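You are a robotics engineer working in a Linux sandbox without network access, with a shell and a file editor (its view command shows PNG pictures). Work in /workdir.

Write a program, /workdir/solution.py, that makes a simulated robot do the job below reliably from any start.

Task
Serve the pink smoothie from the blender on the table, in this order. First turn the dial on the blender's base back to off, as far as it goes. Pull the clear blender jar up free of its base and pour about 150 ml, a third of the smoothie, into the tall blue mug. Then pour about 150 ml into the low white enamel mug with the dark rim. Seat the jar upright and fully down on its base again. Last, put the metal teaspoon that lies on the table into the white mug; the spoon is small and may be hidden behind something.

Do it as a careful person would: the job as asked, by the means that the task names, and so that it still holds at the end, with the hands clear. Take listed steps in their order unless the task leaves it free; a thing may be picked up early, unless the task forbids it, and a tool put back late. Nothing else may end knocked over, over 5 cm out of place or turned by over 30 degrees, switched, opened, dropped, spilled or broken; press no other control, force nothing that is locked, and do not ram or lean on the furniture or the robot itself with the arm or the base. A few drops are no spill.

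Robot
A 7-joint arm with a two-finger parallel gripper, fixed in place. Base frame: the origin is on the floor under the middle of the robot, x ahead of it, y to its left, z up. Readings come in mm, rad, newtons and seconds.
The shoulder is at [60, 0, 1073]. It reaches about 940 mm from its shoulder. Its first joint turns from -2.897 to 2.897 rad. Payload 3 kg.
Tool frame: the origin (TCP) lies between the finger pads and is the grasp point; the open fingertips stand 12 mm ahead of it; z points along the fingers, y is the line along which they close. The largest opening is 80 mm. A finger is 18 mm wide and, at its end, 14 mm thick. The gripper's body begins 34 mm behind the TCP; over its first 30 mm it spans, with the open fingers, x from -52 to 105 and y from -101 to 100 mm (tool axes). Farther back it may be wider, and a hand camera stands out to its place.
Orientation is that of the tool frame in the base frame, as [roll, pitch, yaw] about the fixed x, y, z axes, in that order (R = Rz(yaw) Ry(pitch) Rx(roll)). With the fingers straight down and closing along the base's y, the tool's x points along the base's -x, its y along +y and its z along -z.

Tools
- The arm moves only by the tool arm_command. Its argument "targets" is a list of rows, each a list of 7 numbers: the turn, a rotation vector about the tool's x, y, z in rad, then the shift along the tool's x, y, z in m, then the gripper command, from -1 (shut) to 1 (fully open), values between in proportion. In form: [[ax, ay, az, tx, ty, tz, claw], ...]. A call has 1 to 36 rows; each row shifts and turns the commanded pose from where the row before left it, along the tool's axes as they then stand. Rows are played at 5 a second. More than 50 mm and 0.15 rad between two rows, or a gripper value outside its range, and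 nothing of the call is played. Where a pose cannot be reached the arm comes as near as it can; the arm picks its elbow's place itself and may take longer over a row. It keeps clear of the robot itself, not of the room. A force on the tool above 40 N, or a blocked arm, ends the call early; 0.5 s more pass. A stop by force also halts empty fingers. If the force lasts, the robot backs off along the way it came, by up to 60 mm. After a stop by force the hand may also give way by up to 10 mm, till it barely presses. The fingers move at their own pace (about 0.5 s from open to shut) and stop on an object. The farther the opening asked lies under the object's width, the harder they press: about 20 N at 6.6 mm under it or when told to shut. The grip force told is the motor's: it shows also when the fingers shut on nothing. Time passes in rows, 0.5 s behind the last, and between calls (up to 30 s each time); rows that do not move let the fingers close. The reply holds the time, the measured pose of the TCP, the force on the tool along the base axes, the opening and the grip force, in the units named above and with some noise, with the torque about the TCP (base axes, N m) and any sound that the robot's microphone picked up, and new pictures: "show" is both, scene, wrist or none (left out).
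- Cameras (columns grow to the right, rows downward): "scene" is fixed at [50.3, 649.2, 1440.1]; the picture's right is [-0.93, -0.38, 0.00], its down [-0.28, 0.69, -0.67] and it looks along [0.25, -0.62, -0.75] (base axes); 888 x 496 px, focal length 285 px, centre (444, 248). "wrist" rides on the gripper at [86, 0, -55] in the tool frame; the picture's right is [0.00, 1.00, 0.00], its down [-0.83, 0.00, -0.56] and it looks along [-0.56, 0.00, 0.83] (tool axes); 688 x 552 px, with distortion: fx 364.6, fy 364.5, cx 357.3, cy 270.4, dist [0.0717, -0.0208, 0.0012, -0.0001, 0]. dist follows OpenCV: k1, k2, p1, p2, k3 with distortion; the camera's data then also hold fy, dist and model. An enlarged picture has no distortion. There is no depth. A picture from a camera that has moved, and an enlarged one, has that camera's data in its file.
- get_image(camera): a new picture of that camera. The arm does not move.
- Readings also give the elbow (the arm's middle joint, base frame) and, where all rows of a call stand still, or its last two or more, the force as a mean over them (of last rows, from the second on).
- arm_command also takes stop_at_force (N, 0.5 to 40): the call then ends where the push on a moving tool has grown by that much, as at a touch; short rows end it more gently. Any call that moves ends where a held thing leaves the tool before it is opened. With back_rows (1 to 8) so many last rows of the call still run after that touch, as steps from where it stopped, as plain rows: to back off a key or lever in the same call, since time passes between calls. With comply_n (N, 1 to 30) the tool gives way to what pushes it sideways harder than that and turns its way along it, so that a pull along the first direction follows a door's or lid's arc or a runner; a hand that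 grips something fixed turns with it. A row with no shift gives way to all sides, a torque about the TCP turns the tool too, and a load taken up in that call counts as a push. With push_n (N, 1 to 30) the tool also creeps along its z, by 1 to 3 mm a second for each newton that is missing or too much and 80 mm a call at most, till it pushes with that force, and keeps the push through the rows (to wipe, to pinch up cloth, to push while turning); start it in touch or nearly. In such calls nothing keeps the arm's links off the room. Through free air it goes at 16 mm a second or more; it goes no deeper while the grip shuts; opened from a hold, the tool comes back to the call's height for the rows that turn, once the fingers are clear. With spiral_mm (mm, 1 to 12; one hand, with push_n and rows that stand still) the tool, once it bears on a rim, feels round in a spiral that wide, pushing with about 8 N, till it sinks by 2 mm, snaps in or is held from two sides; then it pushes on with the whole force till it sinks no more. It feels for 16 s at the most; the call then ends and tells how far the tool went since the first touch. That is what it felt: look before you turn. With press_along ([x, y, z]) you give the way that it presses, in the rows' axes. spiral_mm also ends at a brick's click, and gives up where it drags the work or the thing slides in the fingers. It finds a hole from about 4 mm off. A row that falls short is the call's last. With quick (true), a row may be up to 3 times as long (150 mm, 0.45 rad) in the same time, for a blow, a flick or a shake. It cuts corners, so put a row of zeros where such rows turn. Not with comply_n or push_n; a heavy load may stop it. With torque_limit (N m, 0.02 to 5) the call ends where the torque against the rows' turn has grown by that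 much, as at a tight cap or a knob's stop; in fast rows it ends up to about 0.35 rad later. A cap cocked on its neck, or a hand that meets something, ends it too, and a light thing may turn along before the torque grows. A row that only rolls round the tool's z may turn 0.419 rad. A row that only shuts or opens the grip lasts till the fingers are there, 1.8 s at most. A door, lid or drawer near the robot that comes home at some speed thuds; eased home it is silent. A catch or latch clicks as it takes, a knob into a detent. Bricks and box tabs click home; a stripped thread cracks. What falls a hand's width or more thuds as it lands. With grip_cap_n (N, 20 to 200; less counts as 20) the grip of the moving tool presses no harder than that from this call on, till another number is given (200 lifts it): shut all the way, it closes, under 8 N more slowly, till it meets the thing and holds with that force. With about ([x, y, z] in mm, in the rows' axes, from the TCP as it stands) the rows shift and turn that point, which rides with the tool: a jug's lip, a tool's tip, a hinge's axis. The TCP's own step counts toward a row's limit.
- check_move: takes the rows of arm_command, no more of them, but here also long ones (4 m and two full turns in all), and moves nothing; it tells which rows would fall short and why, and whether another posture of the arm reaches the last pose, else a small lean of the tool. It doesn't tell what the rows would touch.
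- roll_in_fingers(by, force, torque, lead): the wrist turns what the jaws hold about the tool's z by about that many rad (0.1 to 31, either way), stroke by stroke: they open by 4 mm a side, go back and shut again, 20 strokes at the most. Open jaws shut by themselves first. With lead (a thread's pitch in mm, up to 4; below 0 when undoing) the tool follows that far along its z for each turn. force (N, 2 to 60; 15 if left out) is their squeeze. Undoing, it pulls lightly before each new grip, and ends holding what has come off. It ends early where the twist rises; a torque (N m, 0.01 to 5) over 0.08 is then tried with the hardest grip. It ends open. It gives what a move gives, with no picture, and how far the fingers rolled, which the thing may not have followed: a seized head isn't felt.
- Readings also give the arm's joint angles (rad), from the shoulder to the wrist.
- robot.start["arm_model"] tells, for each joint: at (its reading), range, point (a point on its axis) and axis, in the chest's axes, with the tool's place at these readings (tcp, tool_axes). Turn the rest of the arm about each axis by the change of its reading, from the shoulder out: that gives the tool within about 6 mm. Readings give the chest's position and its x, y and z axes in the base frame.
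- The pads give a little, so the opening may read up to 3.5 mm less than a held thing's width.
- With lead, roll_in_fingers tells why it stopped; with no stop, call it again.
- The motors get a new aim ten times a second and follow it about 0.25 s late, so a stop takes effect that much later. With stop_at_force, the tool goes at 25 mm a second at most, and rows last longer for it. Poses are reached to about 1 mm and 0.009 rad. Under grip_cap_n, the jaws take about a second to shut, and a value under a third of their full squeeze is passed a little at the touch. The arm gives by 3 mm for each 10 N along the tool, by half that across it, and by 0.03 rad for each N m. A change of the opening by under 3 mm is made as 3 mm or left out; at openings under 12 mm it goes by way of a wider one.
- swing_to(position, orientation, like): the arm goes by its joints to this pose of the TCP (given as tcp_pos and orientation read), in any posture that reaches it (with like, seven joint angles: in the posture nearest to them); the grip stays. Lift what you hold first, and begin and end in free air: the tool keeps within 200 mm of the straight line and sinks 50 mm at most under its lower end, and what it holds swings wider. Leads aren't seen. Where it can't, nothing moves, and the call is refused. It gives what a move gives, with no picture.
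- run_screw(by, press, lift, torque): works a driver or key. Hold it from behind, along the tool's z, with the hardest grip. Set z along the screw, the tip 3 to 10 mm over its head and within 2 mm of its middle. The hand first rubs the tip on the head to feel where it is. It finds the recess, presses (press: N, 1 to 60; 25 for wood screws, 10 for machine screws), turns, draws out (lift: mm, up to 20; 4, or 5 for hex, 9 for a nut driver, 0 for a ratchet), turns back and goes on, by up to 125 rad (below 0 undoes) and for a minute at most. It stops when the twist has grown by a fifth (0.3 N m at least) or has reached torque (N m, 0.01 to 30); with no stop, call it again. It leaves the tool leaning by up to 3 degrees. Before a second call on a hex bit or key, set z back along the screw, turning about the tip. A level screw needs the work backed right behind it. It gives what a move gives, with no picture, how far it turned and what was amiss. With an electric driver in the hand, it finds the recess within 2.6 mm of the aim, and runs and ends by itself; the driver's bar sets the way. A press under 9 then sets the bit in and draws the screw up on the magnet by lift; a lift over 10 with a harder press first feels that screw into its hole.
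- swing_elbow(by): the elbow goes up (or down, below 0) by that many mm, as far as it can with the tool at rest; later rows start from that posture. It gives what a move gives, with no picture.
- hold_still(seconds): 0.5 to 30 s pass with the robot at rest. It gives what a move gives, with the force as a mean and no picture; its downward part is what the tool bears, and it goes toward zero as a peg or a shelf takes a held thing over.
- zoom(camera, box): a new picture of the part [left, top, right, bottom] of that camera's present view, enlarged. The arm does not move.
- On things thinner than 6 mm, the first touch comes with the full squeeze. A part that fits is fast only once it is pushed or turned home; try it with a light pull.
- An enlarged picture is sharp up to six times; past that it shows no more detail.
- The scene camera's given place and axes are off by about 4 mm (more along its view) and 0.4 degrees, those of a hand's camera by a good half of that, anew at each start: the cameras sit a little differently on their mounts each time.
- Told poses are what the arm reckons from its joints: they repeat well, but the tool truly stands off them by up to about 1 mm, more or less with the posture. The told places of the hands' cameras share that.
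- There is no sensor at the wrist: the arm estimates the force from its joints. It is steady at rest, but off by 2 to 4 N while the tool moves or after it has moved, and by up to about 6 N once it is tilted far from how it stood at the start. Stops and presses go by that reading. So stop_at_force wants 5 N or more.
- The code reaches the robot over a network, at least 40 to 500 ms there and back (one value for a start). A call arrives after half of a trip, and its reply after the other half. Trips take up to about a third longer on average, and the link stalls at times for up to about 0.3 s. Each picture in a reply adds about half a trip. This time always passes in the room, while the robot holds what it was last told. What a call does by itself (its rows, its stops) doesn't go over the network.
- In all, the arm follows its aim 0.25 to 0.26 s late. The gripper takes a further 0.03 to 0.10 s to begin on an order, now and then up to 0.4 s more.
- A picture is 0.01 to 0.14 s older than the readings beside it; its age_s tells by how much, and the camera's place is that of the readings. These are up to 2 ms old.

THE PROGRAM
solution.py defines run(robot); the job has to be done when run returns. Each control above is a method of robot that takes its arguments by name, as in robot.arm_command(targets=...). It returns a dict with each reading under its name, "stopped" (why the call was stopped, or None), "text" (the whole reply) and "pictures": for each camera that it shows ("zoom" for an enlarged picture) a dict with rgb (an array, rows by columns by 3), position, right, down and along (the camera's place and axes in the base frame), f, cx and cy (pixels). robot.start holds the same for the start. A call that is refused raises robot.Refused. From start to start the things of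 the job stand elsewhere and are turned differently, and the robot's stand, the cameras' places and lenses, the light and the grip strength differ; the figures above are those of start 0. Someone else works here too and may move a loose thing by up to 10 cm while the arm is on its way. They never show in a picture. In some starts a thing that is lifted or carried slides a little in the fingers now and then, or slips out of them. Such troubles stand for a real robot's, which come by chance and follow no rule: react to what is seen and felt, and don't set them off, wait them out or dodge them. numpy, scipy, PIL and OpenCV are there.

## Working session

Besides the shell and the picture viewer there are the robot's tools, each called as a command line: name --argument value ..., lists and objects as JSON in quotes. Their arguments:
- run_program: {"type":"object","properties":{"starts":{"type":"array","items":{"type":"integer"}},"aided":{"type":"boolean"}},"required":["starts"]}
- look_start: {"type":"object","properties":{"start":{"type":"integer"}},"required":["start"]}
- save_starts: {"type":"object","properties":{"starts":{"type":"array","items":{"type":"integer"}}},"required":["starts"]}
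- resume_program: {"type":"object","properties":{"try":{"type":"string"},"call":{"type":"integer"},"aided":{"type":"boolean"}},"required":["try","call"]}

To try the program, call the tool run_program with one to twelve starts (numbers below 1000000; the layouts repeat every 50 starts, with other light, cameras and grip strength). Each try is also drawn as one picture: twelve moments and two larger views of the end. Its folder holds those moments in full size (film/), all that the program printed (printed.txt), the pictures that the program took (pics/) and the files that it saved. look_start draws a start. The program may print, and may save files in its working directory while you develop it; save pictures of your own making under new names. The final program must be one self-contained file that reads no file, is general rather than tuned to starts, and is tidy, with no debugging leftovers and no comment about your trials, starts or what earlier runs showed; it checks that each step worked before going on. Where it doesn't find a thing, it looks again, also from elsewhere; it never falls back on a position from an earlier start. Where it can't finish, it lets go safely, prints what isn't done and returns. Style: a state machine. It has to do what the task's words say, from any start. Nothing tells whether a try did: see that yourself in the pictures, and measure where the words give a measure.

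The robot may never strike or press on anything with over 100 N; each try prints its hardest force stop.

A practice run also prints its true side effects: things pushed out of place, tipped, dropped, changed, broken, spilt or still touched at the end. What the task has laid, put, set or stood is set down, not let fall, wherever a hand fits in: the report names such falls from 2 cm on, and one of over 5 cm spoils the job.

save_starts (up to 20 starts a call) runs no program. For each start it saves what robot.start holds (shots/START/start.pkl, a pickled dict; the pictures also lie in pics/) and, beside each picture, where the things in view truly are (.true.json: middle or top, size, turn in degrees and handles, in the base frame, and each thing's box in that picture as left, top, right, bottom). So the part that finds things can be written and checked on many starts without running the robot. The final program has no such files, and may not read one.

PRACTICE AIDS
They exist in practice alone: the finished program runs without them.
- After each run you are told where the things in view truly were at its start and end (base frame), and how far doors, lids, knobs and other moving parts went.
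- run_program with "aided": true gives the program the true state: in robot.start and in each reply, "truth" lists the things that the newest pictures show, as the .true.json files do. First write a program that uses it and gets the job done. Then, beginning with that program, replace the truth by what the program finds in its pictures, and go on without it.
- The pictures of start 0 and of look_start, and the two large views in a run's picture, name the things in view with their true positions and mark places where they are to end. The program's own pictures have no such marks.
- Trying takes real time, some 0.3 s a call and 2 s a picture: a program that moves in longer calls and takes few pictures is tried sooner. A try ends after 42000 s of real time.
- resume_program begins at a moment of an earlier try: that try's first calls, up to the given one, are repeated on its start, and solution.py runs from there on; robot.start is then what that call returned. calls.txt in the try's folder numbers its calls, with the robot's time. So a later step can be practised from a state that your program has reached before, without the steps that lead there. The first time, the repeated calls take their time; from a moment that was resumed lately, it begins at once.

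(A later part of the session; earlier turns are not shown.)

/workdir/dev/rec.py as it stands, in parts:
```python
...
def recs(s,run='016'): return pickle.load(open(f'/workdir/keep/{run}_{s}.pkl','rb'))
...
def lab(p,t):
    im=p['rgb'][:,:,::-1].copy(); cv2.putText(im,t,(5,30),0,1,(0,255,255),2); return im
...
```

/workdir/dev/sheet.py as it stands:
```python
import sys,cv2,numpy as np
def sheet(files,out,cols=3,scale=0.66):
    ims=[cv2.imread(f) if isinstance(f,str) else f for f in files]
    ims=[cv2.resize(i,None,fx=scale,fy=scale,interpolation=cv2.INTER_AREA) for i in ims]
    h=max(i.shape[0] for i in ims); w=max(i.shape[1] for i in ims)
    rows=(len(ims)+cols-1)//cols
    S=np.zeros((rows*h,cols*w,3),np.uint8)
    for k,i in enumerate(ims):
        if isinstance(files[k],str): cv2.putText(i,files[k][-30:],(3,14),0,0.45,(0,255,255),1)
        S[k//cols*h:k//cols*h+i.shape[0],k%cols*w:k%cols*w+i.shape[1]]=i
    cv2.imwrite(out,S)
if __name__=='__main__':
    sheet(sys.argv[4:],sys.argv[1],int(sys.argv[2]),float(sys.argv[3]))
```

```bash
cd /workdir; cat src/p40_find.py; cat dev/s1.py dev/mk.sh dev/rec.py dev/data.py
```

```text
# ---------------------------------------------------------------- finding things

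@dataclass
class Mug:
    name: str
    height: float
    radius: float
    at: np.ndarray = None
    handle: float = None

    @property
    def top(self):
        return self.at + UP * self.height


def peaks(places, scores, least, spacing=50, count=3):
    """The best places that lie apart from each other, with their scores."""
    found, scores = [], scores.copy()
    while len(found) < count and len(scores) and scores.max() > least:
        k = scores.argmax()
        found.append((places[k], scores[k]))
        scores[apart(places, places[k]) < spacing] = -np.inf
    return found


def pinkness(rgb):
    red, green, blue = np.moveaxis(rgb, -1, 0)
    depth = (red - green) / (red + 10)
    hue = (blue - green) / np.maximum(red - green, 5)
    return ramp(depth, 0.06, 0.22) * ramp(depth, 0.65, 0.55) * ramp(hue, -0.3, -0.1) * ramp(red, 40, 70)


def spot_smoothie(picture):
    """Rough places of the blender, by the pink in its jar."""
    places = grid(UP * (TABLE + 185), 1000, 6)
    pink = picture.sample(places, pinkness(picture.blurred(1))) * picture.shows(places, past_fingers=False)
    score = 1.4 * cv2.blur(pink, (13, 13)) - 1.4 * cv2.blur(pink, (45, 45))
    score[apart(places, UP) < 250] = 0
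    return [(at - UP * 185, s) for at, s in peaks(places.reshape(-1, 3), score.ravel(), 0.4, 120)]


def fit_smoothie(pictures, near, reach=30):
    """The axis of the upright jar and the level in it, from the smoothie's outline; also the fit's quality."""
    maps = [pinkness(p.blurred(0.7 * p.scale(near + UP * 190))) for p in pictures]

    def score(guess, gap=0.8):
        level = guess[..., 2:]
        axis = guess * [1, 1, 0] + UP * (TABLE + SEAT)
        total = 0
        for picture, pink in zip(pictures, maps):
            away = bearing(near - picture.eye)
            ways = heading(away + np.r_[np.linspace(-75, 75, 15), [-100, 100] * 3])
            height = np.concatenate([level.repeat(15, -1), level * np.repeat([0.9, 0.8, 0.7], 2)], -1)[..., None]
            inner, outer = (picture.sample(axis[..., None, :] + UP * height + ways * (bore(height) + s), pink)
                            for s in (-gap, gap))
            total = total + np.sqrt(np.maximum(inner - outer, 0)).mean(-1)
        return total / len(pictures)

    guesses = np.array([grid(near * [1, 1, 0] + UP * level, reach, 2.5) for level in np.arange(20, 100, 2.5)])
    guesses = guesses.reshape(-1, 3)
    best, quality = refine(score, guesses[score(guesses, 2.5).argmax()], [1.5] * 3)
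    return np.r_[best[:2], TABLE], best[2], quality


def rim_score(picture, mug, near, gap):
    """A function that tells how much places look like the middle of this mug's rim."""
    colour = np.log(picture.blurred(0.4 * gap * picture.scale(near)) + 12)
    light, blue = colour.mean(-1), colour[..., 2] - colour[..., 0]
    layers = np.dstack([light, blue - np.median(blue[light > np.percentile(light, 60)])])
    ways = circle(32)

    def score(centres):
        def ring(radius):
            return np.moveaxis(picture.sample(centres[..., None, :] + ways * radius, layers), -1, 0)

        if mug.name == 'white':
            inner, rim, outer = ring(41.7 - 1.5 - gap), ring(41.7), ring(41.7 + 1.5 + gap)
            votes = (ramp(inner[0] - rim[0], 0.03, 0.3) * ramp(rim[1] - inner[1], 0, 0.08)
                     * (0.6 + 0.4 * ramp(outer[0] - rim[0], 0, 0.2)))
            return votes.mean(-1)
        wall, inner, rim, outer = ring(30), ring(34.6 - gap), ring(36.8), ring(39 + gap)
        votes = ramp(rim[0] - inner[0], 0.02, 0.2) + ramp(np.abs(rim - outer).sum(0), 0.03, 0.2)
        return votes.mean(-1) / 2 * ramp(np.median(wall[1], -1), 0.02, 0.12) * ramp(rim[1].mean(-1), 0, 0.06)

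    return score


def spot_mug(picture, mug, near, reach, least=0.4):
    """Places where the mug may stand, the likeliest first, with the quality of each."""
    near = near + UP * mug.height
    gap = max(1.0, 1.2 / picture.scale(near))
    places = grid(near, reach, 2.5).reshape(-1, 3)
    places = places[picture.shows(places)]
    rough, fine = rim_score(picture, mug, near, gap + 1), rim_score(picture, mug, near, gap)
    scores = np.concatenate([rough(part) for part in np.array_split(places, len(places) // 8000 + 1)])
    found = [refine(lambda xy: fine(np.r_[xy, near[2]]), at[:2], [1, 1]) for at, _ in peaks(places, scores, 0.25)]
    return sorted([(np.r_[xy, TABLE], s) for xy, s in found if s > least], key=lambda f: -f[1])


def find_handle(picture, mug):
    """The way that a mug's handle points, from a view from above; None if that is unclear."""
    ways = np.arange(0, 360, 2.0)
    spokes = mug.top - UP * 15 + heading(ways)[:, None] * np.linspace(8, 26, 7)[:, None] + heading(ways)[:, None] * mug.radius
    colour = np.log(picture.blurred(picture.scale(mug.top)) + 12)
    middle, left, right = (picture.sample(spokes + heading(ways + 90)[:, None] * s, colour) for s in (0, 10, -10))
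    stands_out = np.minimum(np.abs(middle - left).sum(-1), np.abs(middle - right).sum(-1))
    score = np.percentile(stands_out, 30, axis=1)
    best = ways[score.argmax()]
    return best if score.max() > 1.5 * score[np.abs(wrap(ways - best)) > 25].max() else None


SPOON_BOWL = 46.5  # from the spoon's middle to that of its bowl


def spoon_outline(grow=0.0):
    """Points round the spoon's handle and round its bowl; x runs from the middle toward the bowl."""
    x = np.linspace(-65, 18, 12)
    side = np.column_stack([x, np.interp(x, (-65, -45, 18), (4.5, 4.3, 2.0)) + grow, 0 * x])
    handle = np.vstack([side, side * [1, -1, 1], [(-69.5 - grow, 0, 0)] * 2])
    return handle, X * SPOON_BOWL + heading(np.linspace(-150, 150, 21)) * [23 + grow, 14.3 + grow, 0]


def spot_spoon(picture, near, reach, least=0.2):
    """Places where the spoon may lie, each with the way its bowl points and a quality."""
    places = grid(near + UP * 8, reach, 1.5)
    view = picture.sample(places, picture.blurred(0.5 * picture.scale(near)))
    table = cv2.medianBlur(view.astype(np.uint8), 35).astype(np.float32)
    odd = np.log(view + 12) - np.log(table + 12)
    odd = ramp(np.abs(odd).max(-1) + 1.5 * np.abs(odd[..., 0] - odd[..., 2]), 0.08, 0.3).astype(np.float32)
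    odd = np.where(picture.shows(places) & (table.mean(-1) > 60), odd, np.float32(0.5))

    def share(points, way):
        kernel = np.zeros((113, 113), np.float32)
        column, row = np.round((points @ turn(UP, way).T)[:, :2] / 1.5).astype(int).T + 56
        np.add.at(kernel, (row, column), 1 / len(points))
        return cv2.filter2D(odd, -1, kernel, borderType=cv2.BORDER_REPLICATE)

    ways = np.arange(0, 360, 4.0)
    (handle, bowl), (by_handle, by_bowl) = spoon_outline(-2), spoon_outline(7)
    bowl = np.vstack([bowl, spoon_outline(-7)[1]])
    scores = np.array([np.maximum(share(handle, w) - share(by_handle, w), 0)
                       * np.maximum(share(bowl, w) - share(by_bowl, w), 0) for w in ways]) ** 0.5
    guesses = np.dstack([places[..., :2], ways[scores.argmax(0)]]).reshape(-1, 3)
    return [(np.r_[g[:2], TABLE], g[2], s) for g, s in peaks(guesses, scores.max(0).ravel(), least, 70)]


def fit_spoon(picture, at, way):
    """The spoon's place and way, by its outline in a close view; also the fit's quality."""
    colour = np.log(picture.blurred(0.4 * picture.scale(at)) + 12)
    rings = [np.vstack(spoon_outline(grow)) + UP * 8 for grow in (-1.0, 1.0, 3.0)]

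    def score(guess):
        inner, outer, farther = (picture.sample(np.r_[guess[:2], TABLE] + ring @ turn(UP, guess[2]).T, colour)
                                 for ring in rings)
        return ramp(np.abs(inner - outer).max(-1) - np.abs(outer - farther).max(-1), -0.1, 0.25).mean()

    best, quality = max((refine(score, [*(at + heading(way) * s)[:2], way], [1.5, 1.5, 1.5]) for s in (-3, 0, 3)),
                        key=lambda fit: fit[1])
    return np.r_[best[:2], TABLE], best[2], quality


import os,sys,pickle,time
def run(robot):
    sys.stdout=open('log.txt','w',buffering=1)
    room=Room(); a=Arm(robot,room); T={}; rec=[]
    call=a.call; last={}
    def spy(tool,**k):
        t=time.time()
        try: r=call(tool,**k)
        except robot.Refused as e: print('REFUSED',tool,e); raise
        for x in r.get('truth') or []: T[x['name']]=x
        if r.get('pictures'): last['p']=list(r['pictures'].values())[0]
        if tool=='swing_to': print('  swing',r['clock'],'qerr',np.abs(a.joints-k['like']).max().round(3),r['stopped'])
        return r
    a.call=spy
    for x in robot.start['truth']: T[x['name']]=x
    def keep(tag):
        rec.append((tag,last['p'],dict(T))); pickle.dump(rec,open('rec.pkl','wb'))
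    def shot(tag,target=None,reach=0):
        w=a.picture(); keep(tag)
        if target is not None: a.close_up(w,target,reach); keep(tag+'z')
    j=T['blender jar']; B=np.r_[j['centre'][:2],760]+heading(j['yaw'])*14.2; yaw=j['yaw']
    room.put('blender',(B,98,0,105),(B,63,0,156)); room.put('jar',(B,75,135,358),(B+heading(yaw+150)*90,25,180,340)); room.clear_ground('blender',B,95)
    home=bearing(-B)
    for d in (0,-65,65):
        c=B+heading(home+d)*220; t=time.process_time()
        ok=a.aim(c,[c+UP*570+heading(home)*s for s in (1,60,120)],[0,.5,1]); print('over',d,ok,time.process_time()-t)
        shot('over%d'%d,B+UP*120,150)
    m=lambda t,r:np.r_[t['centre'][:2],760]-heading(t['yaw'])*(t['size'][0]/2-r)
    b=m(T['tall mug'],39); w=m(T['enamel mug'],43); s=np.r_[T['coffee spoon']['centre'][:2],760.]
    for n,p,r,h in (('blue',b,75,125),('white',w,75,80),('spoon',s,70,15)): room.put(n,(p,r,0,h)); room.clear_ground(n,p,90)
    room.put('blue',(b,42,0,125))
    n=heading(yaw-90); dial=B+n*103+UP*62; room.clear_ground('dial',B+n*150,110)
    eyes=[(dial+(heading(yaw-90+d)*np.cos(np.radians(e))+UP*np.sin(np.radians(e)))*340,abs(d)/20+abs(e-45)/15) for d in range(-70,71,10) for e in (40,50,60,70)]
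    eyes=sorted([e for e in eyes if room.in_sight(e[0],dial-UP*10)],key=lambda e:e[1])[:10]
    print('dial',a.aim(dial,*zip(*eyes)) if eyes else None); shot('dial',dial,60); a.close_up(a.picture(),B+UP*120,130); keep('dialB')
    room.put('blue',(b,75,0,125))
    for nme,p,hh,reach in (('blue',b+UP*125,280,95),('spoon',s,330,95),('white',w+UP*80,280,95)):
        eyes=[p+UP*hh+heading(home)]+[p+UP*hh+v*90 for v in circle(6)]
        print(nme,a.aim(p,eyes,[0]+[2]*6)); shot(nme,p,reach)
    h=heading(yaw+150); G=B+h*103.7+UP*260
    print('side',a.go_to_any([(G+h*100+UP*60,frame(-h,UP))],need=15)); shot('side',B+UP*230,130)
    a.picture('scene'); keep('scene')
#!/bin/bash
# mk.sh [extra files] -> solution.py
cd /workdir; cat src/p*.py "$@" > solution.py; python3 -m pyflakes solution.py 2>/dev/null; python3 -c "import ast;ast.parse(open('solution.py').read())"
import pickle,cv2,numpy as np,glob
from sheet import sheet
def recs(s,run='016'): return pickle.load(open(f'/workdir/keep/{run}_{s}.pkl','rb'))
def nums(run): return sorted(int(f.split('_')[-1][:-4]) for f in glob.glob(f'/workdir/keep/{run}_*.pkl'))
def lab(p,t):
    im=p['rgb'][:,:,::-1].copy(); cv2.putText(im,t,(5,30),0,1,(0,255,255),2); return im
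def lib():
    g={}; exec(''.join(open(f).read() for f in sorted(glob.glob('/workdir/src/p*.py'))),g); return g
import pickle,json,numpy as np,glob,os
def load(s):
    d=pickle.load(open(f'/workdir/shots/{s}/start.pkl','rb'))
    th={}
    for c in ['scene','wrist']:
        for t in json.load(open(f'/workdir/shots/{s}/pics/000_{c}.true.json'))['things']:
            th.setdefault(t['name'],dict(t,seen=''))['seen']+=c[0]
    return d,th
def starts(): return sorted(map(int,os.listdir('/workdir/shots')))
from lib0 import hdir,UP
def true_places(th):
    j=th['blender jar']; B=np.r_[j['centre'][:2],760]+hdir(j['yaw'])*14.2
    m=lambda t,r:np.r_[t['centre'][:2],760]-hdir(t['yaw'])*(t['size'][0]/2-r)
    return dict(B=B,yaw=j['yaw'],blue=m(th['tall mug'],39) if 'tall mug' in th else None,white=m(th['enamel mug'],43) if 'enamel mug' in th else None,spoon=th.get('coffee spoon'))
```

```bash
cd /workdir; cat dev/e12.py dev/jar0.py dev/jar1.py dev/e3.py dev/timed.py dev/v5.py dev/v1.py dev/sheet.py dev/vis.py
```

```text
np.set_printoptions(suppress=True)
def proj(c,P):
    d=np.asarray(P,float)-c['position']; z=d@c['along']
    return np.array([c['cx']+c['f']*(d@c['right'])/z,c['cy']+c['f']*(d@c['down'])/z])
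def run(robot):
    import sys; sys.stdout=open('log.txt','w')
    robot=Timed(robot,4500)
    try: job(robot)
    except TimeoutError as e: print(e)
def job(robot):
    zg,t1,t2={0:(128,74.5,78.5),50:(128,74,78),100:(125,75,79),150:(125,74.5,78),200:(128,74.5,78.5),250:(123,73.5,78.5),300:(125,75.5,79.5),350:(128,74.5,79)}[start_no()]
    a=Arm2(robot); B,h,b,w,a.cyl=true_world(a.truth); S=B+UP*135; rec=[]
    def zw(P,n,tag):
        u=proj(a.pic(),P); u=np.clip(u,[n,n*.8],[688-n,552-n*.8]); z=a.zoom([u[0]-n,u[1]-n*.8,u[0]+n,u[1]+n*.8]); rec.append((tag,z,None)); pickle.dump(rec,open('rec.pkl','wb'))
    def mugs(tag):
        for m,hgt,n in ((w,80,'white'),(b,125,'blue')):
            c=m+UP*hgt; p,Q=cam_pose(c+UP*240,c,[1,0,0]); a.travel(p,Q); zw(c,90,tag+n+'0')
            p,Q=cam_pose(c+UP*220-hdir(0)*(150 if n=='white' else 100),c,[1,0,1]); a.go(p,Q); zw(c,90,tag+n+'1')
    if start_no() in (0,50): mugs('empty')
    b0=32; rel=51+(128-zg)*1.2; hold=lambda r:grip_pose(r,0,zg,3)
    G,R=tool_at(S,jar_frame(-22,0),hold(b0))
    q,_=a.K.solve(np.array([[1.6,0.85,-0.3,1.73,-1.6,1.9,-0.73]]),G+h*100+UP*60,frame(-h,UP))
    a.travel(None,None,q[0]); side=(a.p,a.R); zw(B+UP*190,120,'level0')
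    H=hold(b0)
    def jar(tag,rows=1):
        nonlocal H
        a.grip((a.claw+1)*40,rows,show='wrist'); j=a.truth['blender jar']; l=a.last
        J0=a.R@H[1].T; o,J,e=true_jar(j,a.p-J0@H[0],J0); t=np.degrees(np.arccos(J[2,2])); H=((a.p-o)@J,J.T@a.R)
        print(tag,l['clock'],'tilt %.1f'%t,in_hand(o,J,a.p,a.R),'o',(o-S).round(),'e %.1f'%e,'F',l['wrist_force'],l['grip_width'],l['finger_force'],flush=True)
        rec.append((tag,l['pictures']['wrist'],(o,J,a.p,a.R))); pickle.dump(rec,open('rec.pkl','wb'))
        return o,J,t
    a.go(G+h*50,R,step=20,claw=0); a.go(G,R,step=10,hold=1); a.grip(0,2); jar('shut')
    tp=rel-b0
    a.path([tool_at(*pivot_pose(S,-22,t),hold(b0+t)) for t in np.linspace(0,tp,5)[1:]],step=5)
    a.go(a.p+UP*45+h*3,step=6); o,J,t=jar('lifted')
    if t>33 or a.last['grip_width']<10: return
    kup=k=lipkey(o,-22,t)
    def tool(x):
        J=jar_frame(x[3],x[4]); return tool_at(x[:3]-J@LIP,J,H)
    def to(*ks,hold=0,**kw):
        nonlocal k
        a.path([tool(x) for x in interp([k,*ks],**kw)[1:]],step=45,hold=hold); k=ks[-1]
    def pour(L,az,t0,t1,tag):
        to(np.r_[L+UP*15,az,t0],step=20,turn=.05); jar(tag+' ready')
        to(np.r_[L,az,t1-2],turn=.014); o,J,t=jar(tag+' flow')
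        for i in range(3):
            to(np.r_[L,az,t1],turn=.008); o,J,t=jar(tag+' end',5)
            if t>t1-.5 and i: break
        to(np.r_[L+UP*15,az,t1-8],turn=.04,hold=3); jar(tag+' back')
    azb,azw=-45,0
    Lb=b+UP*147-hdir(azb)*12; Lw=w+UP*102-hdir(azw)*12
    to(np.r_[Lb[:2],1150,azb,35],np.r_[Lb+UP*100,azb,50],step=30); jar('over blue')
    pour(Lb,azb,63,t1,'blue')
    to(np.r_[Lb+UP*110,azb,60],np.r_[Lw+UP*150,azw,60],step=30); jar('over white')
    pour(Lw,azw,t1-6,t2,'white')
    to(np.r_[Lw+UP*150,azw,55],kup+[0,0,60,0,0],kup,step=30); o,J,t=jar('above seat')
    if a.last['grip_width']<10: return
    pin=H[0]+H[1][:,2]*3; pin[0]=-103.7
    def seat(t,up=0,back=0):
        o,J=pivot_pose(S,-22,t); Rr=rot([0,1,0],np.radians(tp-t))@H[1]; P=pin+rot([0,1,0],np.radians(tp-t))@(H[0]-pin)
        return tool_at(o+UP*up+h*back,J,(P,Rr))
    a.go(*seat(tp,30,4),step=15); a.go(*seat(tp,3,4),step=10,stop_at_force=15)
    a.path([seat(t) for t in np.linspace(tp,0,5)[1:]],step=5,stop_at_force=20); o,J,t=jar('seated')
    if t>4: return
    a.grip(40,2); a.go(a.p+h*50,step=20); a.go(*side,show='wrist'); print(a.truth['blender jar']); zw(B+UP*170,120,'level1')
    a.go(G+h*90+UP*150); mugs('full')
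def ring(r,z,n,s): return [(r*np.cos(a),r*np.sin(a),z,s) for a in np.arange(n)*2*np.pi/n]
JAR=np.array(ring(38,12,8,14)+[(0,0,58,60),(0,0,105,64),(0,0,150,67)]+ring(56,190,10,13)+ring(68,217,16,7))
def jar_frame(az,tilt): return rot(UP,np.radians(az))@rot([0,1,0],np.radians(tilt))
LIP=np.array([73,0,223.])
def interp(keys,step=25,turn=.09):
    out=[np.array(keys[0],float)]
    for k in keys[1:]:
        k=np.array(k,float); d=k-out[-1]; n=int(max(np.linalg.norm(d[:3])/step,np.radians(np.abs(d[3:]).max())/turn))+1
        out+=list(np.linspace(out[-1],k,n+1)[1:])
    return out
class Hold:
    def __init__(s,beta,zg,z0=1):
        s.R=frame([np.cos(np.radians(beta)),0,np.sin(np.radians(beta))],UP); s.p=np.array([-103,0,zg-895.])-s.R[:,2]*z0
    def tool(s,k):
        J=jar_frame(k[3],k[4]); o=k[:3]-J@LIP
        return o+J@s.p,J@s.R
    def spheres(s,k):
        J=jar_frame(k[3],k[4]); return k[:3]+(JAR[:,:3]-LIP)@J.T
def lipkey(o,az,tilt): return np.r_[o+jar_frame(az,tilt)@LIP,az,tilt]
def simulate(a,H,q,keys):
    q=q[None]; g=1e9; sl=9; jg=1e9
    for k in interp(keys):
        q,ok=a.K.solve(q,*H.tool(k),steps=8)
        if not ok[0]: return None
        g=min(g,a.gap(q)[0]); sl=min(sl,a.K.slack(q)[0]); jg=min(jg,gaps(H.spheres(k),JAR[:,3],a.cyl))
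    return round(g),round(jg),round(sl,2),q[0].round(2)
def grip_pose(rel,psi,zg,z0=3):
    R=rot(UP,np.radians(psi))@frame([np.cos(np.radians(rel)),0,np.sin(np.radians(rel))],UP)
    return np.array([-103.7,0,zg])-R[:,2]*z0,R
def tool_at(o,J,hold): return o+J@hold[0],J@hold[1]
def pivot_pose(S,az,t):
    J=jar_frame(az,t); return S+hdir(az)*(48-max(.25*t,25*np.tan(np.radians(t+11))-8.5))*1.0-J@[48,0,0],J
def run(robot):
    a=Arm(robot)
    B=np.array([490,500,760.])
    n=hdir(-82); r=hdir(8); ax=n*np.cos(.09)+UP*np.sin(.09); u=np.cross(ax,r)
    front=B+[0,0,60]+n*78.8+ax*23.3
    phi,t=np.radians(-22),np.radians(48)
    up=u*np.cos(phi)+r*np.sin(phi); rt=np.cross(up,ax)
    R=frame(-(ax*np.cos(t)+up*np.sin(t)),ax)
    def tcp(deg,gap=0,e=8.):
        th=np.radians(deg); d=u*np.cos(th)+r*np.sin(th); side=-np.cross(d,ax)
        c=front-d*12+side*(5+gap)
        apex=c-ax*e+up*e/np.tan(t)
        return apex-rt*14+R[:,0]*9-R[:,2]*10
    a.grip(0)
    a.swing(tcp(60,10)+ax*70+UP*100,R); a.say()
    a.go(tcp(60,10)+ax*50,R,hold=2,show='wrist'); a.say()
    a.go(tcp(60,8),R,step=8,hold=3,show='both'); a.say('pre')
    for deg in (60,50,40,30,20,10,5,0,-4,-8,-12):
        a.go(tcp(deg),R,step=1,hold=3,stop_at_force=12); a.say(deg); print('   err',(a.p-tcp(deg)).round(1),[l for l in a.last['text'].split('\n') if 'sound' in l or 'hear' in l], a.truth['blender dial']['now'])
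        if deg in(30,0,-12): a.pic(); print(a.truth['blender dial']['now'])
    a.go(tcp(0,3),R,step=3)
    a.go(tcp(0,3)+ax*50,R,step=10,hold=2,show='wrist'); print(a.truth['blender dial']['now'])
    a.go(tcp(0,3)+ax*70+UP*200,R,claw=1)
    h=hdir(158); G=B+h*103+UP*300; R=frame(-h,UP)
    a.go(B+[-200,-120,360],a.R)
    a.swing(G+h*80+UP*20,R); a.say()
    a.go(G+h*60,R,hold=1,show='both',claw=.2); a.say()
    a.go(G,R,step=12,hold=3,show='wrist'); a.say('at')
    a.grip(0,4); a.say('shut')
    for dz in (2,4,7,10,15,25,40):
        a.go(G+UP*dz,R,step=2,hold=3); a.say(dz); print(a.last['text'].split('\n')[-1][:200])
    a.pic(); a.pic('scene'); print(a.truth['blender jar'])
    a.note(robot.hold_still(seconds=10)); a.say(); a.pic(); print(a.truth['blender jar'])
import time,os
from scipy.optimize import least_squares
def start_no(): return int(os.getcwd().split('start')[-1])
class Timed:
    def __init__(s,robot,limit):
        s._r=robot; s.start=robot.start; s.Refused=robot.Refused; s._c=robot.start['clock']; s._limit=limit
        s._t0=time.time(); s._log=open('timing.txt','w'); s._n=0
    def __getattr__(s,name):
        def call(**k):
            t=time.time()
            if t-s._t0>s._limit: raise TimeoutError('real time guard')
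            r=getattr(s._r,name)(**k); s._n+=1; c=r.get('clock',s._c)
            print(s._n,name,k.get('show',''),'at %.0f real %.1f sim %.1f clock %.1f'%(t-s._t0,time.time()-t,c-s._c,c),file=s._log,flush=True); s._c=c
            return r
        return call
def true_jar(j,o0,J0):
    """pose (origin, axes with x away from the handle) of the jar from its truth record"""
    B=rot(UP,np.radians(30))
    def res(x):
        J=Rot.from_rotvec(x[3:]).as_matrix()@J0; o=o0+x[:3]; M=J@B
        c=o+M@[-14.2,0,111.5]; half=np.abs(M[2])@[88.5,74,111.5]
        yaw=np.degrees(np.arctan2(M[1,0],M[0,0]))
        return np.r_[c-j['centre'],o+J@[-103.7,0,127]-j['handles'][0],np.degrees(np.arccos(np.clip(J[2,2],-1,1)))-j['tilt'],
                     ((yaw-j['yaw']+180)%360-180)*np.hypot(M[0,0],M[1,0]),c[2]-half-j['foot_top_z'][0],c[2]+half-j['foot_top_z'][1],x[3:]*.5]
    r=least_squares(res,np.zeros(6),x_scale=[1,1,1,.01,.01,.01])
    return o0+r.x[:3],Rot.from_rotvec(r.x[3:]).as_matrix()@J0,np.abs(r.fun).max()
def in_hand(o,J,p,R):
    """rel, yaw about the bar, pry (deg), height of the pinch on the bar, bar's offset from the pad centre"""
    u=J[:,2]@R; rel=np.degrees(np.arctan2(u[2],u[0])); pry=np.degrees(np.arcsin(u[1]))
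    z=R[:,2]@J; psi=np.degrees(np.arctan2(z[1],z[0])); c=(p+R[:,2]*3-o)@J
    d=(o+J@[-103.7,0,c[2]]-p-R[:,2]*3)@R
    return np.round([rel,psi,pry,c[2],d[2]*u[0]-d[0]*u[2]],1)
from rec import *
import time,sys
globals().update(G:=lib())
np.set_printoptions(suppress=True,precision=1,linewidth=200)
M=pickle.load(open('/workdir/keep/mount.pk','rb'))
def in_hand(o,J,p,R):
    u=J[:,2]@R; rel=np.degrees(np.arctan2(u[2],u[0])); pry=np.degrees(np.arcsin(u[1]))
    z=R[:,2]@J; psi=np.degrees(np.arctan2(z[1],z[0])); c=(p+R[:,2]*3-o)@J
    d=(o+J@[-103.7,0,c[2]]-p-R[:,2]*3)@R
    return np.array([c[2],d[2]*u[0]-d[0]*u[2],rel,psi,pry])
def cases(starts=(0,50,100,150,300,350)):
  for s in starts:
    for tag,p,x in recs(s):
        if x and tag not in('shut','seated','lifted'): yield s,tag,Picture(p,True,M[s]),x
def fit(P,guess=(126,0,0,0,0,0),spread=(5,4,2,10,.7,.4)):
    at,R=P.tool; S=JarSight(P,at+R@[80,0,100])
    def poses(v): f,a=jar_in_hand(v); return at+f@R.T,R@a
    v,q=S.search(poses,np.array(guess,float),np.array(spread,float),np.random.default_rng(0)); f,a=poses(v[None]); return v,q,f[0],a[0],S
def draw(P,f,a):
    im=cv2.resize(P.rgb[:,:,::-1].astype(np.uint8),None,fx=2,fy=2,interpolation=cv2.INTER_CUBIC)
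    pts,_=jar_outline(((P.eye-f)@a)[None])
    for u in P.pixels(f+np.vstack([pts[0],jar_marks()])@a.T)*2: cv2.circle(im,(int(u[0]),int(u[1])),1,(0,255,0),-1)
    return im
if __name__=='__main__':
  ims=[]
  for k,(s,tag,P,x) in enumerate(cases((100,150,350))):
    if k%2: continue
    t=time.time(); v,q,f,a,S=fit(P); tr=in_hand(*x); e=in_hand(f,a,*P.tool)
    print(s,tag.ljust(12),'%.2f'%q,'true',tr,'err',e-tr,'tilt %.1f'%(np.degrees(np.arccos(a[2,2])-np.arccos(x[1][2,2]))),'lip',f+a@LIP-x[0]-x[1]@LIP,'%.1fs'%(time.time()-t))
    if k%6==0: ims.append(draw(P,f,a)[280:800,400:1040])
  sheet(ims[:6],'../tmp/a.jpg',3,.8)
from rec import *
import time
globals().update(lib())
from data import true_places
np.set_printoptions(suppress=True,precision=1,linewidth=200)
for s in nums('017'):
    D={t:(p,T) for t,p,T in recs(s,'017')}; T=D['scene'][1]; L=true_places(T)
    err=mount_error(Picture(D['over0'][0]),80); e2=mount_error(Picture(D['blue'][0]),80)
    o=f'{s:2d} mount {err} {e2-err}'
    for E in (np.zeros(3),err):
        o+='\n   '
        P=lambda t:Picture(D[t][0],True,E)
        for mug in (Mug('blue',125,39),Mug('white',79,43)):
            f=spot_mug(P(mug.name+'z'),mug,L[mug.name],60)
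            if f:
                mug.at=f[0][0]; h=find_handle(P(mug.name+'z'),mug); th=T['tall mug' if mug.name=='blue' else 'enamel mug']['yaw']
                o+=f' {mug.name} {(f[0][0]-L[mug.name])[:2]} {f[0][1]:.2f} h {h is not None and wrap(h-th)}'
            else: o+=' none'
        c=np.r_[L['spoon']['centre'][:2],760]; f=spot_spoon(P('spoonz'),c,100); at,way,q=fit_spoon(P('spoonz'),*f[0][:2])
        o+=f" spoon {(at-c)[:2]} {wrap(way-L['spoon']['yaw']):.1f} {f[0][2]:.2f} {q:.2f}"
        at,lv,q=fit_smoothie([P(t) for t in ('over0z','over-65z','dialB')],L['B'],15); o+=f" jar {(at-L['B'])[:2]} {lv:.1f} {q:.2f}"
        at,lv,q=fit_smoothie([P('sidez')],L['B'],15); o+=f" {(at-L['B'])[:2]} {lv:.1f} {q:.2f}"
    print(o)
import sys,cv2,numpy as np
def sheet(files,out,cols=3,scale=0.66):
    ims=[cv2.imread(f) if isinstance(f,str) else f for f in files]
    ims=[cv2.resize(i,None,fx=scale,fy=scale,interpolation=cv2.INTER_AREA) for i in ims]
    h=max(i.shape[0] for i in ims); w=max(i.shape[1] for i in ims)
    rows=(len(ims)+cols-1)//cols
    S=np.zeros((rows*h,cols*w,3),np.uint8)
    for k,i in enumerate(ims):
        if isinstance(files[k],str): cv2.putText(i,files[k][-30:],(3,14),0,0.45,(0,255,255),1)
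        S[k//cols*h:k//cols*h+i.shape[0],k%cols*w:k%cols*w+i.shape[1]]=i
    cv2.imwrite(out,S)
if __name__=='__main__':
    sheet(sys.argv[4:],sys.argv[1],int(sys.argv[2]),float(sys.argv[3]))
import json,cv2,numpy as np
from lib0 import *
def loadpic(f):
    c={k:(np.array(v,float) if isinstance(v,list) else v) for k,v in json.load(open(f[:-4]+'.json')).items()}
    c['rgb']=cv2.imread(f)[:,:,::-1].copy(); return c
def project(c,P):
    d=np.asarray(P,float)-c['position']; z=np.maximum(d@c['along'],1e-3)
    x=d@c['right']/z; y=d@c['down']/z
    if c.get('dist') is not None:
        k1,k2,p1,p2,k3=c['dist']; r2=np.minimum(x*x+y*y,2.2); g=1+k1*r2+k2*r2*r2+k3*r2**3
        x,y=x*g+2*p1*x*y+p2*(r2+2*x*x),y*g+p1*(r2+2*y*y)+2*p2*x*y
    return np.stack([c['cx']+c['f']*x,c['cy']+c.get('fy',c['f'])*y],-1)
def rect(c,o,u,v,ur,vr,s=3,grid=10):
    U,V=np.meshgrid(np.arange(ur[0],ur[1],1/s),np.arange(vr[1],vr[0],-1/s))
    px=project(c,np.asarray(o)+U[...,None]*np.asarray(u)+V[...,None]*np.asarray(v)).astype(np.float32)-0.5
    im=cv2.remap(c['rgb'][:,:,::-1],px[...,0],px[...,1],cv2.INTER_CUBIC)
    if grid:
        for a in range(int(np.ceil(ur[0]/grid))*grid,ur[1],grid):
            for b in range(int(np.ceil(vr[0]/grid))*grid,vr[1],grid):
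                cv2.circle(im,(int((a-ur[0])*s),int((vr[1]-b)*s)),1,(0,255,0),-1)
            if a%(2*grid)==0: cv2.putText(im,str(a),(int((a-ur[0])*s)-10,12),0,.4,(0,255,255))
        for b in range(int(np.ceil(vr[0]/grid))*grid,vr[1],grid):
            if b%(2*grid)==0: cv2.putText(im,str(b),(0,int((vr[1]-b)*s)+4),0,.4,(0,255,255))
    return im
```

```bash
cd /workdir; cat dev/lib0.py dev/plan0.py dev/m1.py; ls runs | tail -30; cat shots/0/pics/000_scene.true.json | head -c 3000
```

```text
import numpy as np, cv2, pickle, json
from scipy.spatial.transform import Rotation as Rot
UP=np.array([0,0,1.])
def unit(v):
    v=np.asarray(v,float); return v/np.linalg.norm(v)
def rot(axis,ang): return Rot.from_rotvec(unit(axis)*ang).as_matrix()
def frame(z,x):
    z=unit(z); x=np.asarray(x,float); x=unit(x-z*(x@z)); return np.column_stack([x,np.cross(z,x),z])
def hdir(deg): return np.array([np.cos(np.radians(deg)),np.sin(np.radians(deg)),0])
CAM_AT=np.array([86.,0,-55]); CAM_TILT=np.arcsin(0.5621)
def cam_pose(eye,target,up):
    R=frame(np.asarray(target,float)-eye,up)@rot([0,1,0],CAM_TILT)
    return eye-R@CAM_AT,R
class Arm:
    def __init__(s,robot):
        s.r=robot; s.last=robot.start; s.claw=1. if s.last['grip_width']>70 else -1.; s.truth={}; s.note(s.last); s.log=[]
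    def note(s,r):
        if 'tcp_pos' in r: s.last=r
        for t in (r.get('truth') or []):
            s.truth[t['name']]=t
        return r
    @property
    def p(s): return np.array(s.last['tcp_pos'],float)
    @property
    def R(s): return Rot.from_euler('xyz',s.last['orientation']).as_matrix()
    def rows(s,poses,step,turn,claw):
        p,R=s.p,s.R; out=[]
        for q,Q in poses:
            w=Rot.from_matrix(R.T@Q).as_rotvec(); d=np.asarray(q)-p
            n=max(1,int(np.ceil(max(np.linalg.norm(d)/step,np.linalg.norm(w)/turn))))
            for i in range(n):
                out.append([*(w/n),*(R.T@d/n/1000),claw]); R=R@Rot.from_rotvec(w/n).as_matrix()
            p=np.asarray(q,float)
        return [[float(v) for v in r] for r in out]
    def path(s,poses,step=40,turn=.14,claw=None,hold=0,show=None,**kw):
        if claw is not None: s.claw=claw
        rows=s.rows(poses,step,turn,s.claw)+[[0.]*6+[s.claw]]*hold
        for i in range(0,len(rows),36):
            k=dict(kw)
            if show and i+36>=len(rows): k['show']=show
            r=s.note(s.r.arm_command(targets=rows[i:i+36],**k))
            if r['stopped']: print('STOP',r['stopped']); break
        return r
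    def go(s,p,R=None,**kw): return s.path([(p,s.R if R is None else R)],**kw)
    def swing(s,p,R,like=None):
        k={} if like is None else {'like':[float(v) for v in like]}
        r=s.note(s.r.swing_to(position=[float(v) for v in p],orientation=[float(v) for v in Rot.from_matrix(R).as_euler('xyz')],**k))
        if r['stopped']: print('STOP',r['stopped'])
        return r
    def grip(s,w,n=1,**kw):
        s.claw=float(w/40-1); return s.note(s.r.arm_command(targets=[[0.]*6+[s.claw]]*n,**kw))
    def pic(s,c='wrist'): return s.note(s.r.get_image(camera=c))['pictures'][c]
    def zoom(s,box,c='wrist'): return s.note(s.r.zoom(camera=c,box=[int(v) for v in box]))['pictures']['zoom']
    def say(s,tag=''):
        l=s.last; print(tag,'t',l['clock'],'p',l['tcp_pos'],'F',l['wrist_force'],'T',l['ft_torque'],'w',l['grip_width'],l['finger_force'],'q',l['joint angles'])
import warnings; warnings.filterwarnings('ignore',message='Gimbal')
def gaps(S,radii,cyl,table=760):
    cyl=np.array(cyl,float)
    dr=np.linalg.norm(S[...,None,:2]-cyl[:,:2],axis=-1)-cyl[:,2]; dz=np.maximum(S[...,None,2]-cyl[:,4],cyl[:,3]-S[...,None,2])
    d=np.hypot(np.maximum(dr,0),np.maximum(dz,0))+np.minimum(np.maximum(dr,dz),0)
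    return (np.minimum(d.min(-1),S[...,2]-table)-radii).min(-1)
class Arm2(Arm):
    def __init__(s,robot,start=None):
        Arm.__init__(s,robot); s.K=Kinematics(start or robot.start); s.rng=np.random.default_rng(0); s.cyl=[]
    @property
    def q(s): return np.array(s.last['joint angles'])
    def gap(s,q): return gaps(s.K.spheres(q),s.K.radii,s.cyl)
    def line(s,a,b): return s.gap(np.linspace(a,b,int(np.abs(a-b).max()/.05)+2)).min()
    def postures(s,p,R):
        q,ok=s.K.solve(np.vstack([s.q,s.K.seeds(200,s.rng)]),p,R); q=q[ok]
        return q[(s.gap(q)>10)&(s.K.slack(q)>.15)]
    def travel(s,p,R,q=None):
        if q is None:
            qs=s.postures(p,R); q=qs[np.argmin(np.linalg.norm(qs-s.q,axis=1)-np.minimum(s.gap(qs),80)/40-3*np.minimum(s.K.slack(qs),.5))]
        need=min(30,s.gap(np.array([s.q,q])).min()-3); way=[q]
        if s.line(s.q,q)<need:
            vs=np.clip((s.q+q)/2+s.rng.normal(size=(400,7))*np.linspace(.1,1,400)[:,None],s.K.low+.2,s.K.high-.2)
            way=[next(v for v in vs[s.gap(vs)>40] if min(s.line(s.q,v),s.line(v,q))>=need),q]
        for w in way:
            n=int(np.abs(w-s.q).max()/1.6)+1
            for v in np.linspace(s.q,w,n+1)[1:]:
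                P,RR=s.K.tool_pose(v[None]); s.swing(P[0],RR[0],v); print('  swing',s.last['clock'],'qerr',np.abs(s.q-v).max().round(3))
def mug_axis(t,r):
    return np.r_[t['centre'][:2],760]-hdir(t['yaw'])*(t['size'][0]/2-r)
def true_world(T):
    j=T['blender jar']; B=np.r_[j['centre'][:2],760]+hdir(j['yaw'])*14.2; h=hdir(j['yaw']+150)
    b=mug_axis(T['tall mug'],39); w=mug_axis(T['enamel mug'],43)
    room=lambda x,y:(B+hdir(j['yaw']-8)*x+hdir(j['yaw']+82)*y)[:2]
    return B,h,b,w,[(*B[:2],75,760,1118),(*(B+h*90)[:2],25,940,1100),(*B[:2],98,760,865),(*B[:2],63,760,916),(*b[:2],75,760,885),(*w[:2],75,760,840),(*room(190,227),90,760,1035),(*room(45,-485),150,760,951),(*room(175,-75),80,760,871),(*room(330,-150),150,760,1000)]
from rec import *; from vis import *
from scipy.ndimage import map_coordinates,gaussian_filter
from scipy.optimize import minimize
A=np.linspace(0,2*np.pi,120,endpoint=False); C=np.c_[np.cos(A),np.sin(A),0*A]
def samp(im,u): return np.stack([map_coordinates(im[...,k],[u[...,1]-.5,u[...,0]-.5],order=1,mode='nearest') for k in range(3)],-1)
def edge(c,x,y,z,r,vis=None):
    P=np.array([x,y,z]); a=samp(c['s'],project(c,P+C*(r-.4))); b=samp(c['s'],project(c,P+C*(r+.4)))
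    e=np.linalg.norm(a-b,axis=-1)
    if vis is not None:
        Q=P+C*r; E=c['position']; t=(vis[2]-Q[:,2])/(E[2]-Q[:,2]); X=Q+(E-Q)*t[:,None]; m=np.linalg.norm(X[:,:2]-vis[:2],axis=1)<vis[3]; 
        return np.sqrt(e[m]).mean() if m.sum()>10 else 0
    return np.sqrt(e).mean()
for s,tag in [(0,'empty'),(50,'empty'),(50,'full'),(150,'full'),(300,'full'),(350,'full'),(0,'full')]:
  D={t:p for t,p,_ in recs(s)}
  for n,ax,top,r0 in (('white',(321,636),840,42),('blue',(344,291),885,36)):
    cs=[D[tag+n+k] for k in '01']
    for c in cs: c['s']=gaussian_filter(c['rgb'].astype(float),(1,1,0))
    best=None
    for dx in (-4,0,4):
      for dy in (-4,0,4):
        for dr in (-2,0,2):
          r=minimize(lambda v:-sum(edge(c,*v) for c in cs),[ax[0]+dx,ax[1]+dy,top,r0+dr],method='Nelder-Mead',options=dict(initial_simplex=np.array([ax[0]+dx,ax[1]+dy,top,r0+dr])+np.vstack([np.zeros(4),np.eye(4)*1.5]),xatol=.05,fatol=.01))
          if best is None or r.fun<best.fun: best=r
    x,y,z,r=best.x
    # liquid / bottom
    zs=np.arange(760,top-15,.5); rs=np.arange(20,42,.25)
    g=np.array([[edge(cs[0],x,y,zz,rr,(x,y,top,r0-2))*edge(cs[1],x,y,zz,rr,(x,y,top,r0-2)) for rr in rs] for zz in zs])
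    i,j=np.unravel_index(g.argmax(),g.shape)
    print(s,tag,n,'rim',best.x.round(1),'inner',zs[i],rs[j],g.max().round(1))
    for k,c in enumerate(cs):
        im=c['rgb'][:,:,::-1].copy()
        for P in (np.array([x,y,z])+C*r,np.array([x,y,zs[i]])+C*rs[j]):
            for u in project(c,P)[::2]: cv2.circle(im,(int(u[0]),int(u[1])),2,(0,255,0),-1)
        cv2.imwrite(f'../tmp/m_{s}{tag}{n}{k}.png',im)
013_start50
014_start0
014_start100
014_start50
015_start0
015_start100
015_start150
015_start200
015_start250
015_start50
016_start0
016_start100
016_start150
016_start200
016_start250
016_start300
016_start350
016_start50
017_start1
017_start11
017_start12
017_start13
017_start19
017_start2
017_start22
017_start29
017_start3
017_start4
017_start5
017_start7
{"time_s": 0.0, "things": [{"name": "blender dial", "centre": [502.0, 413.0, 821.0], "handles": [[503.0, 407.0, 821.0]], "moves": "turns", "axis": [-0.14, 0.99, -0.09], "pivot": [501.0, 422.0, 820.0], "now": 60.0, "shut_open": [0.0, 60.0], "box": [304, 289, 321, 300]}, {"name": "blender jar", "centre": [476.0, 498.0, 1006.0], "size": [177.0, 148.0, 223.0], "yaw": 8.0, "tilt": 0, "foot_top_z": [895.0, 1118.0], "handles": [[394.0, 539.0, 1022.0]], "box": [155, 208, 301, 333]}, {"name": "tall mug", "centre": [325.0, 295.0, 823.0], "size": [117.0, 78.0, 125.0], "yaw": 169.0, "tilt": 0, "foot_top_z": [760.0, 885.0], "handles": [[274.0, 305.0, 831.0]], "box": [371, 252, 415, 304]}, {"name": "enamel mug", "centre": [322.0, 652.0, 800.0], "size": [118.0, 86.0, 80.0], "yaw": 88.0, "tilt": 0, "foot_top_z": [760.0, 840.0], "handles": [[324.0, 709.0, 811.0]], "box": [278, 396, 340, 472]}, {"name": "coffee spoon", "centre": [341.0, 433.0, 767.0], "size": [140.0, 29.0, 14.0], "yaw": -81.0, "tilt": 0, "foot_top_z": [760.0, 774.0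], "handles": [[338.0, 452.0, 767.0]], "box": [354, 311, 380, 366]}]}
```

View /workdir/start0/pics/000_scene.png

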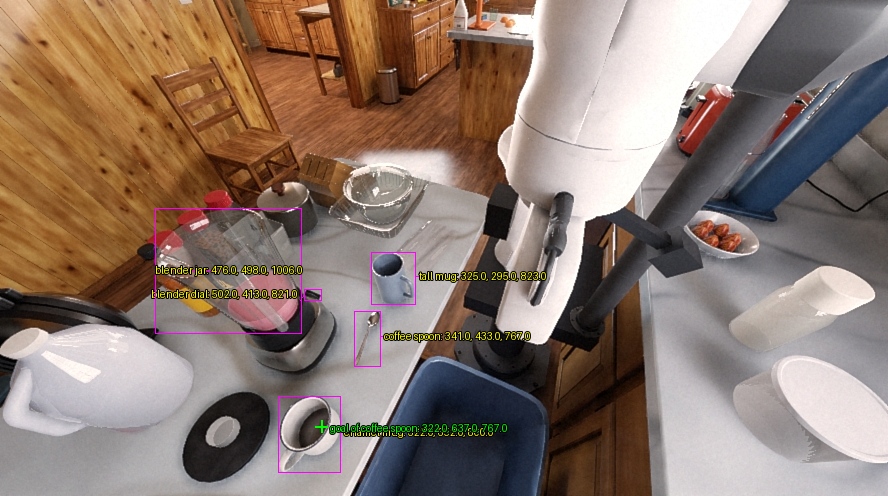

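```bash
cd /workdir/dev; cat > /tmp/t.py <<'E'
from rec import *
for s in (150,):
    R=recs(s); print([t for t,_,_ in R])
    ims=[lab(p,t) for t,p,x in R if t in('over blue','blue ready','blue back','over white','white ready','white back')]
    sheet(ims,'../tmp/a.jpg',3,.8)
E
PYTHONPATH=. python3 /tmp/t.py
```

```text
Traceback (most recent call last):
  File "/tmp/t.py", line 1, in <module>
    from rec import *
  File "/workdir/dev/rec.py", line 1, in <module>
    import pickle,cv2,numpy as np,glob
ModuleNotFoundError: No module named 'cv2'
```

View /workdir/tmp/a.jpg

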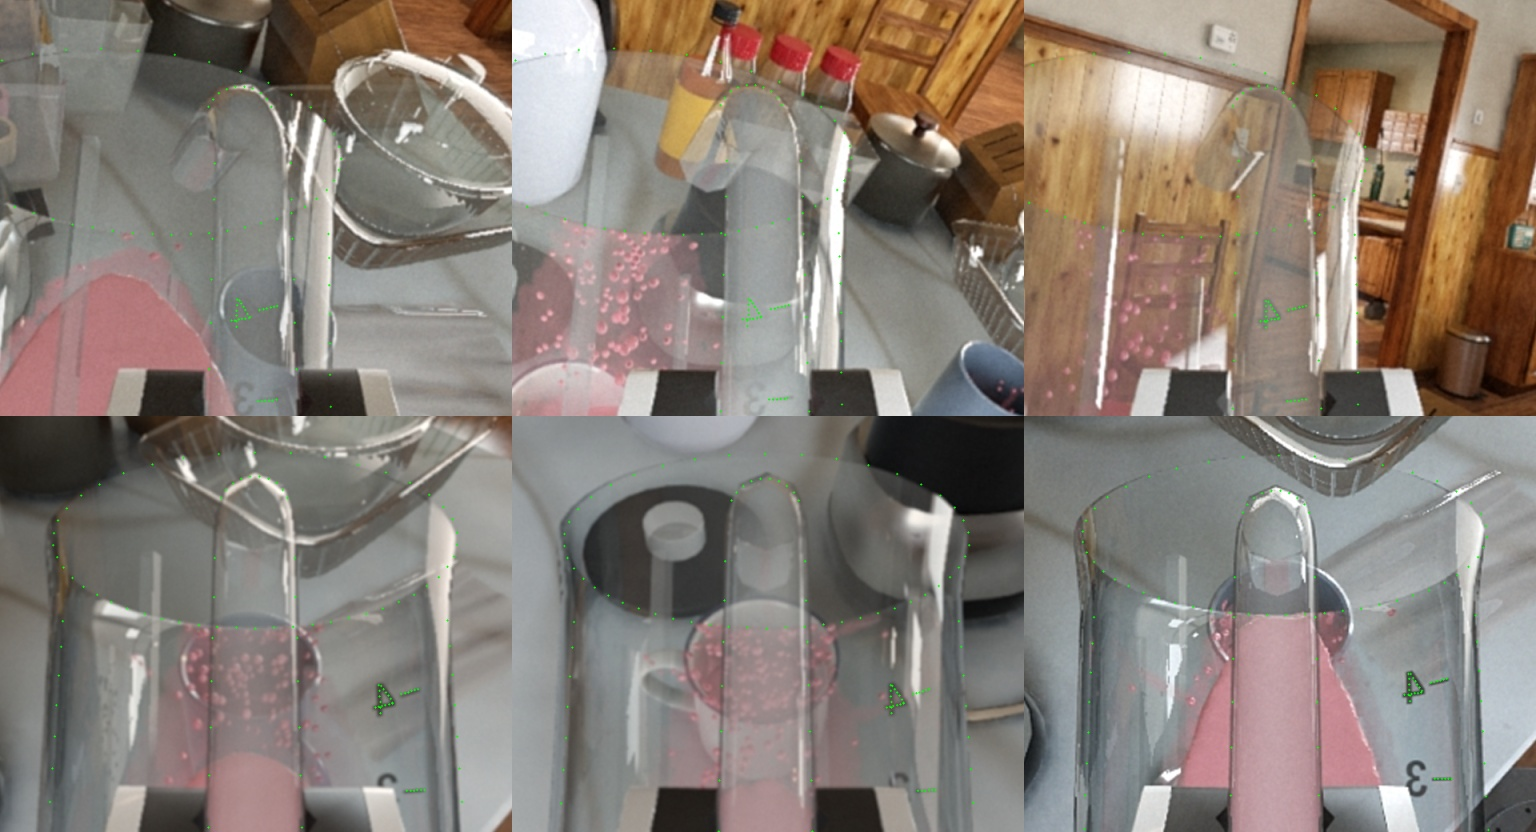

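```bash
cd /workdir/dev; echo $PYTHONPATH; cat > py.sh <<'E'
#!/bin/bash
cd /workdir/dev; PYTHONPATH=$PYTHONPATH:/workdir/dev exec python3 "$@"
E
chmod +x py.sh; ./py.sh /tmp/t.py
```

```text
['level0', 'shut', 'lifted', 'over blue', 'blue ready', 'blue flow', 'blue end', 'blue end', 'blue back', 'over white', 'white ready', 'white flow', 'white end', 'white end', 'white back', 'above seat', 'seated', 'level1', 'fullwhite0', 'fullwhite1', 'fullblue0', 'fullblue1']
```

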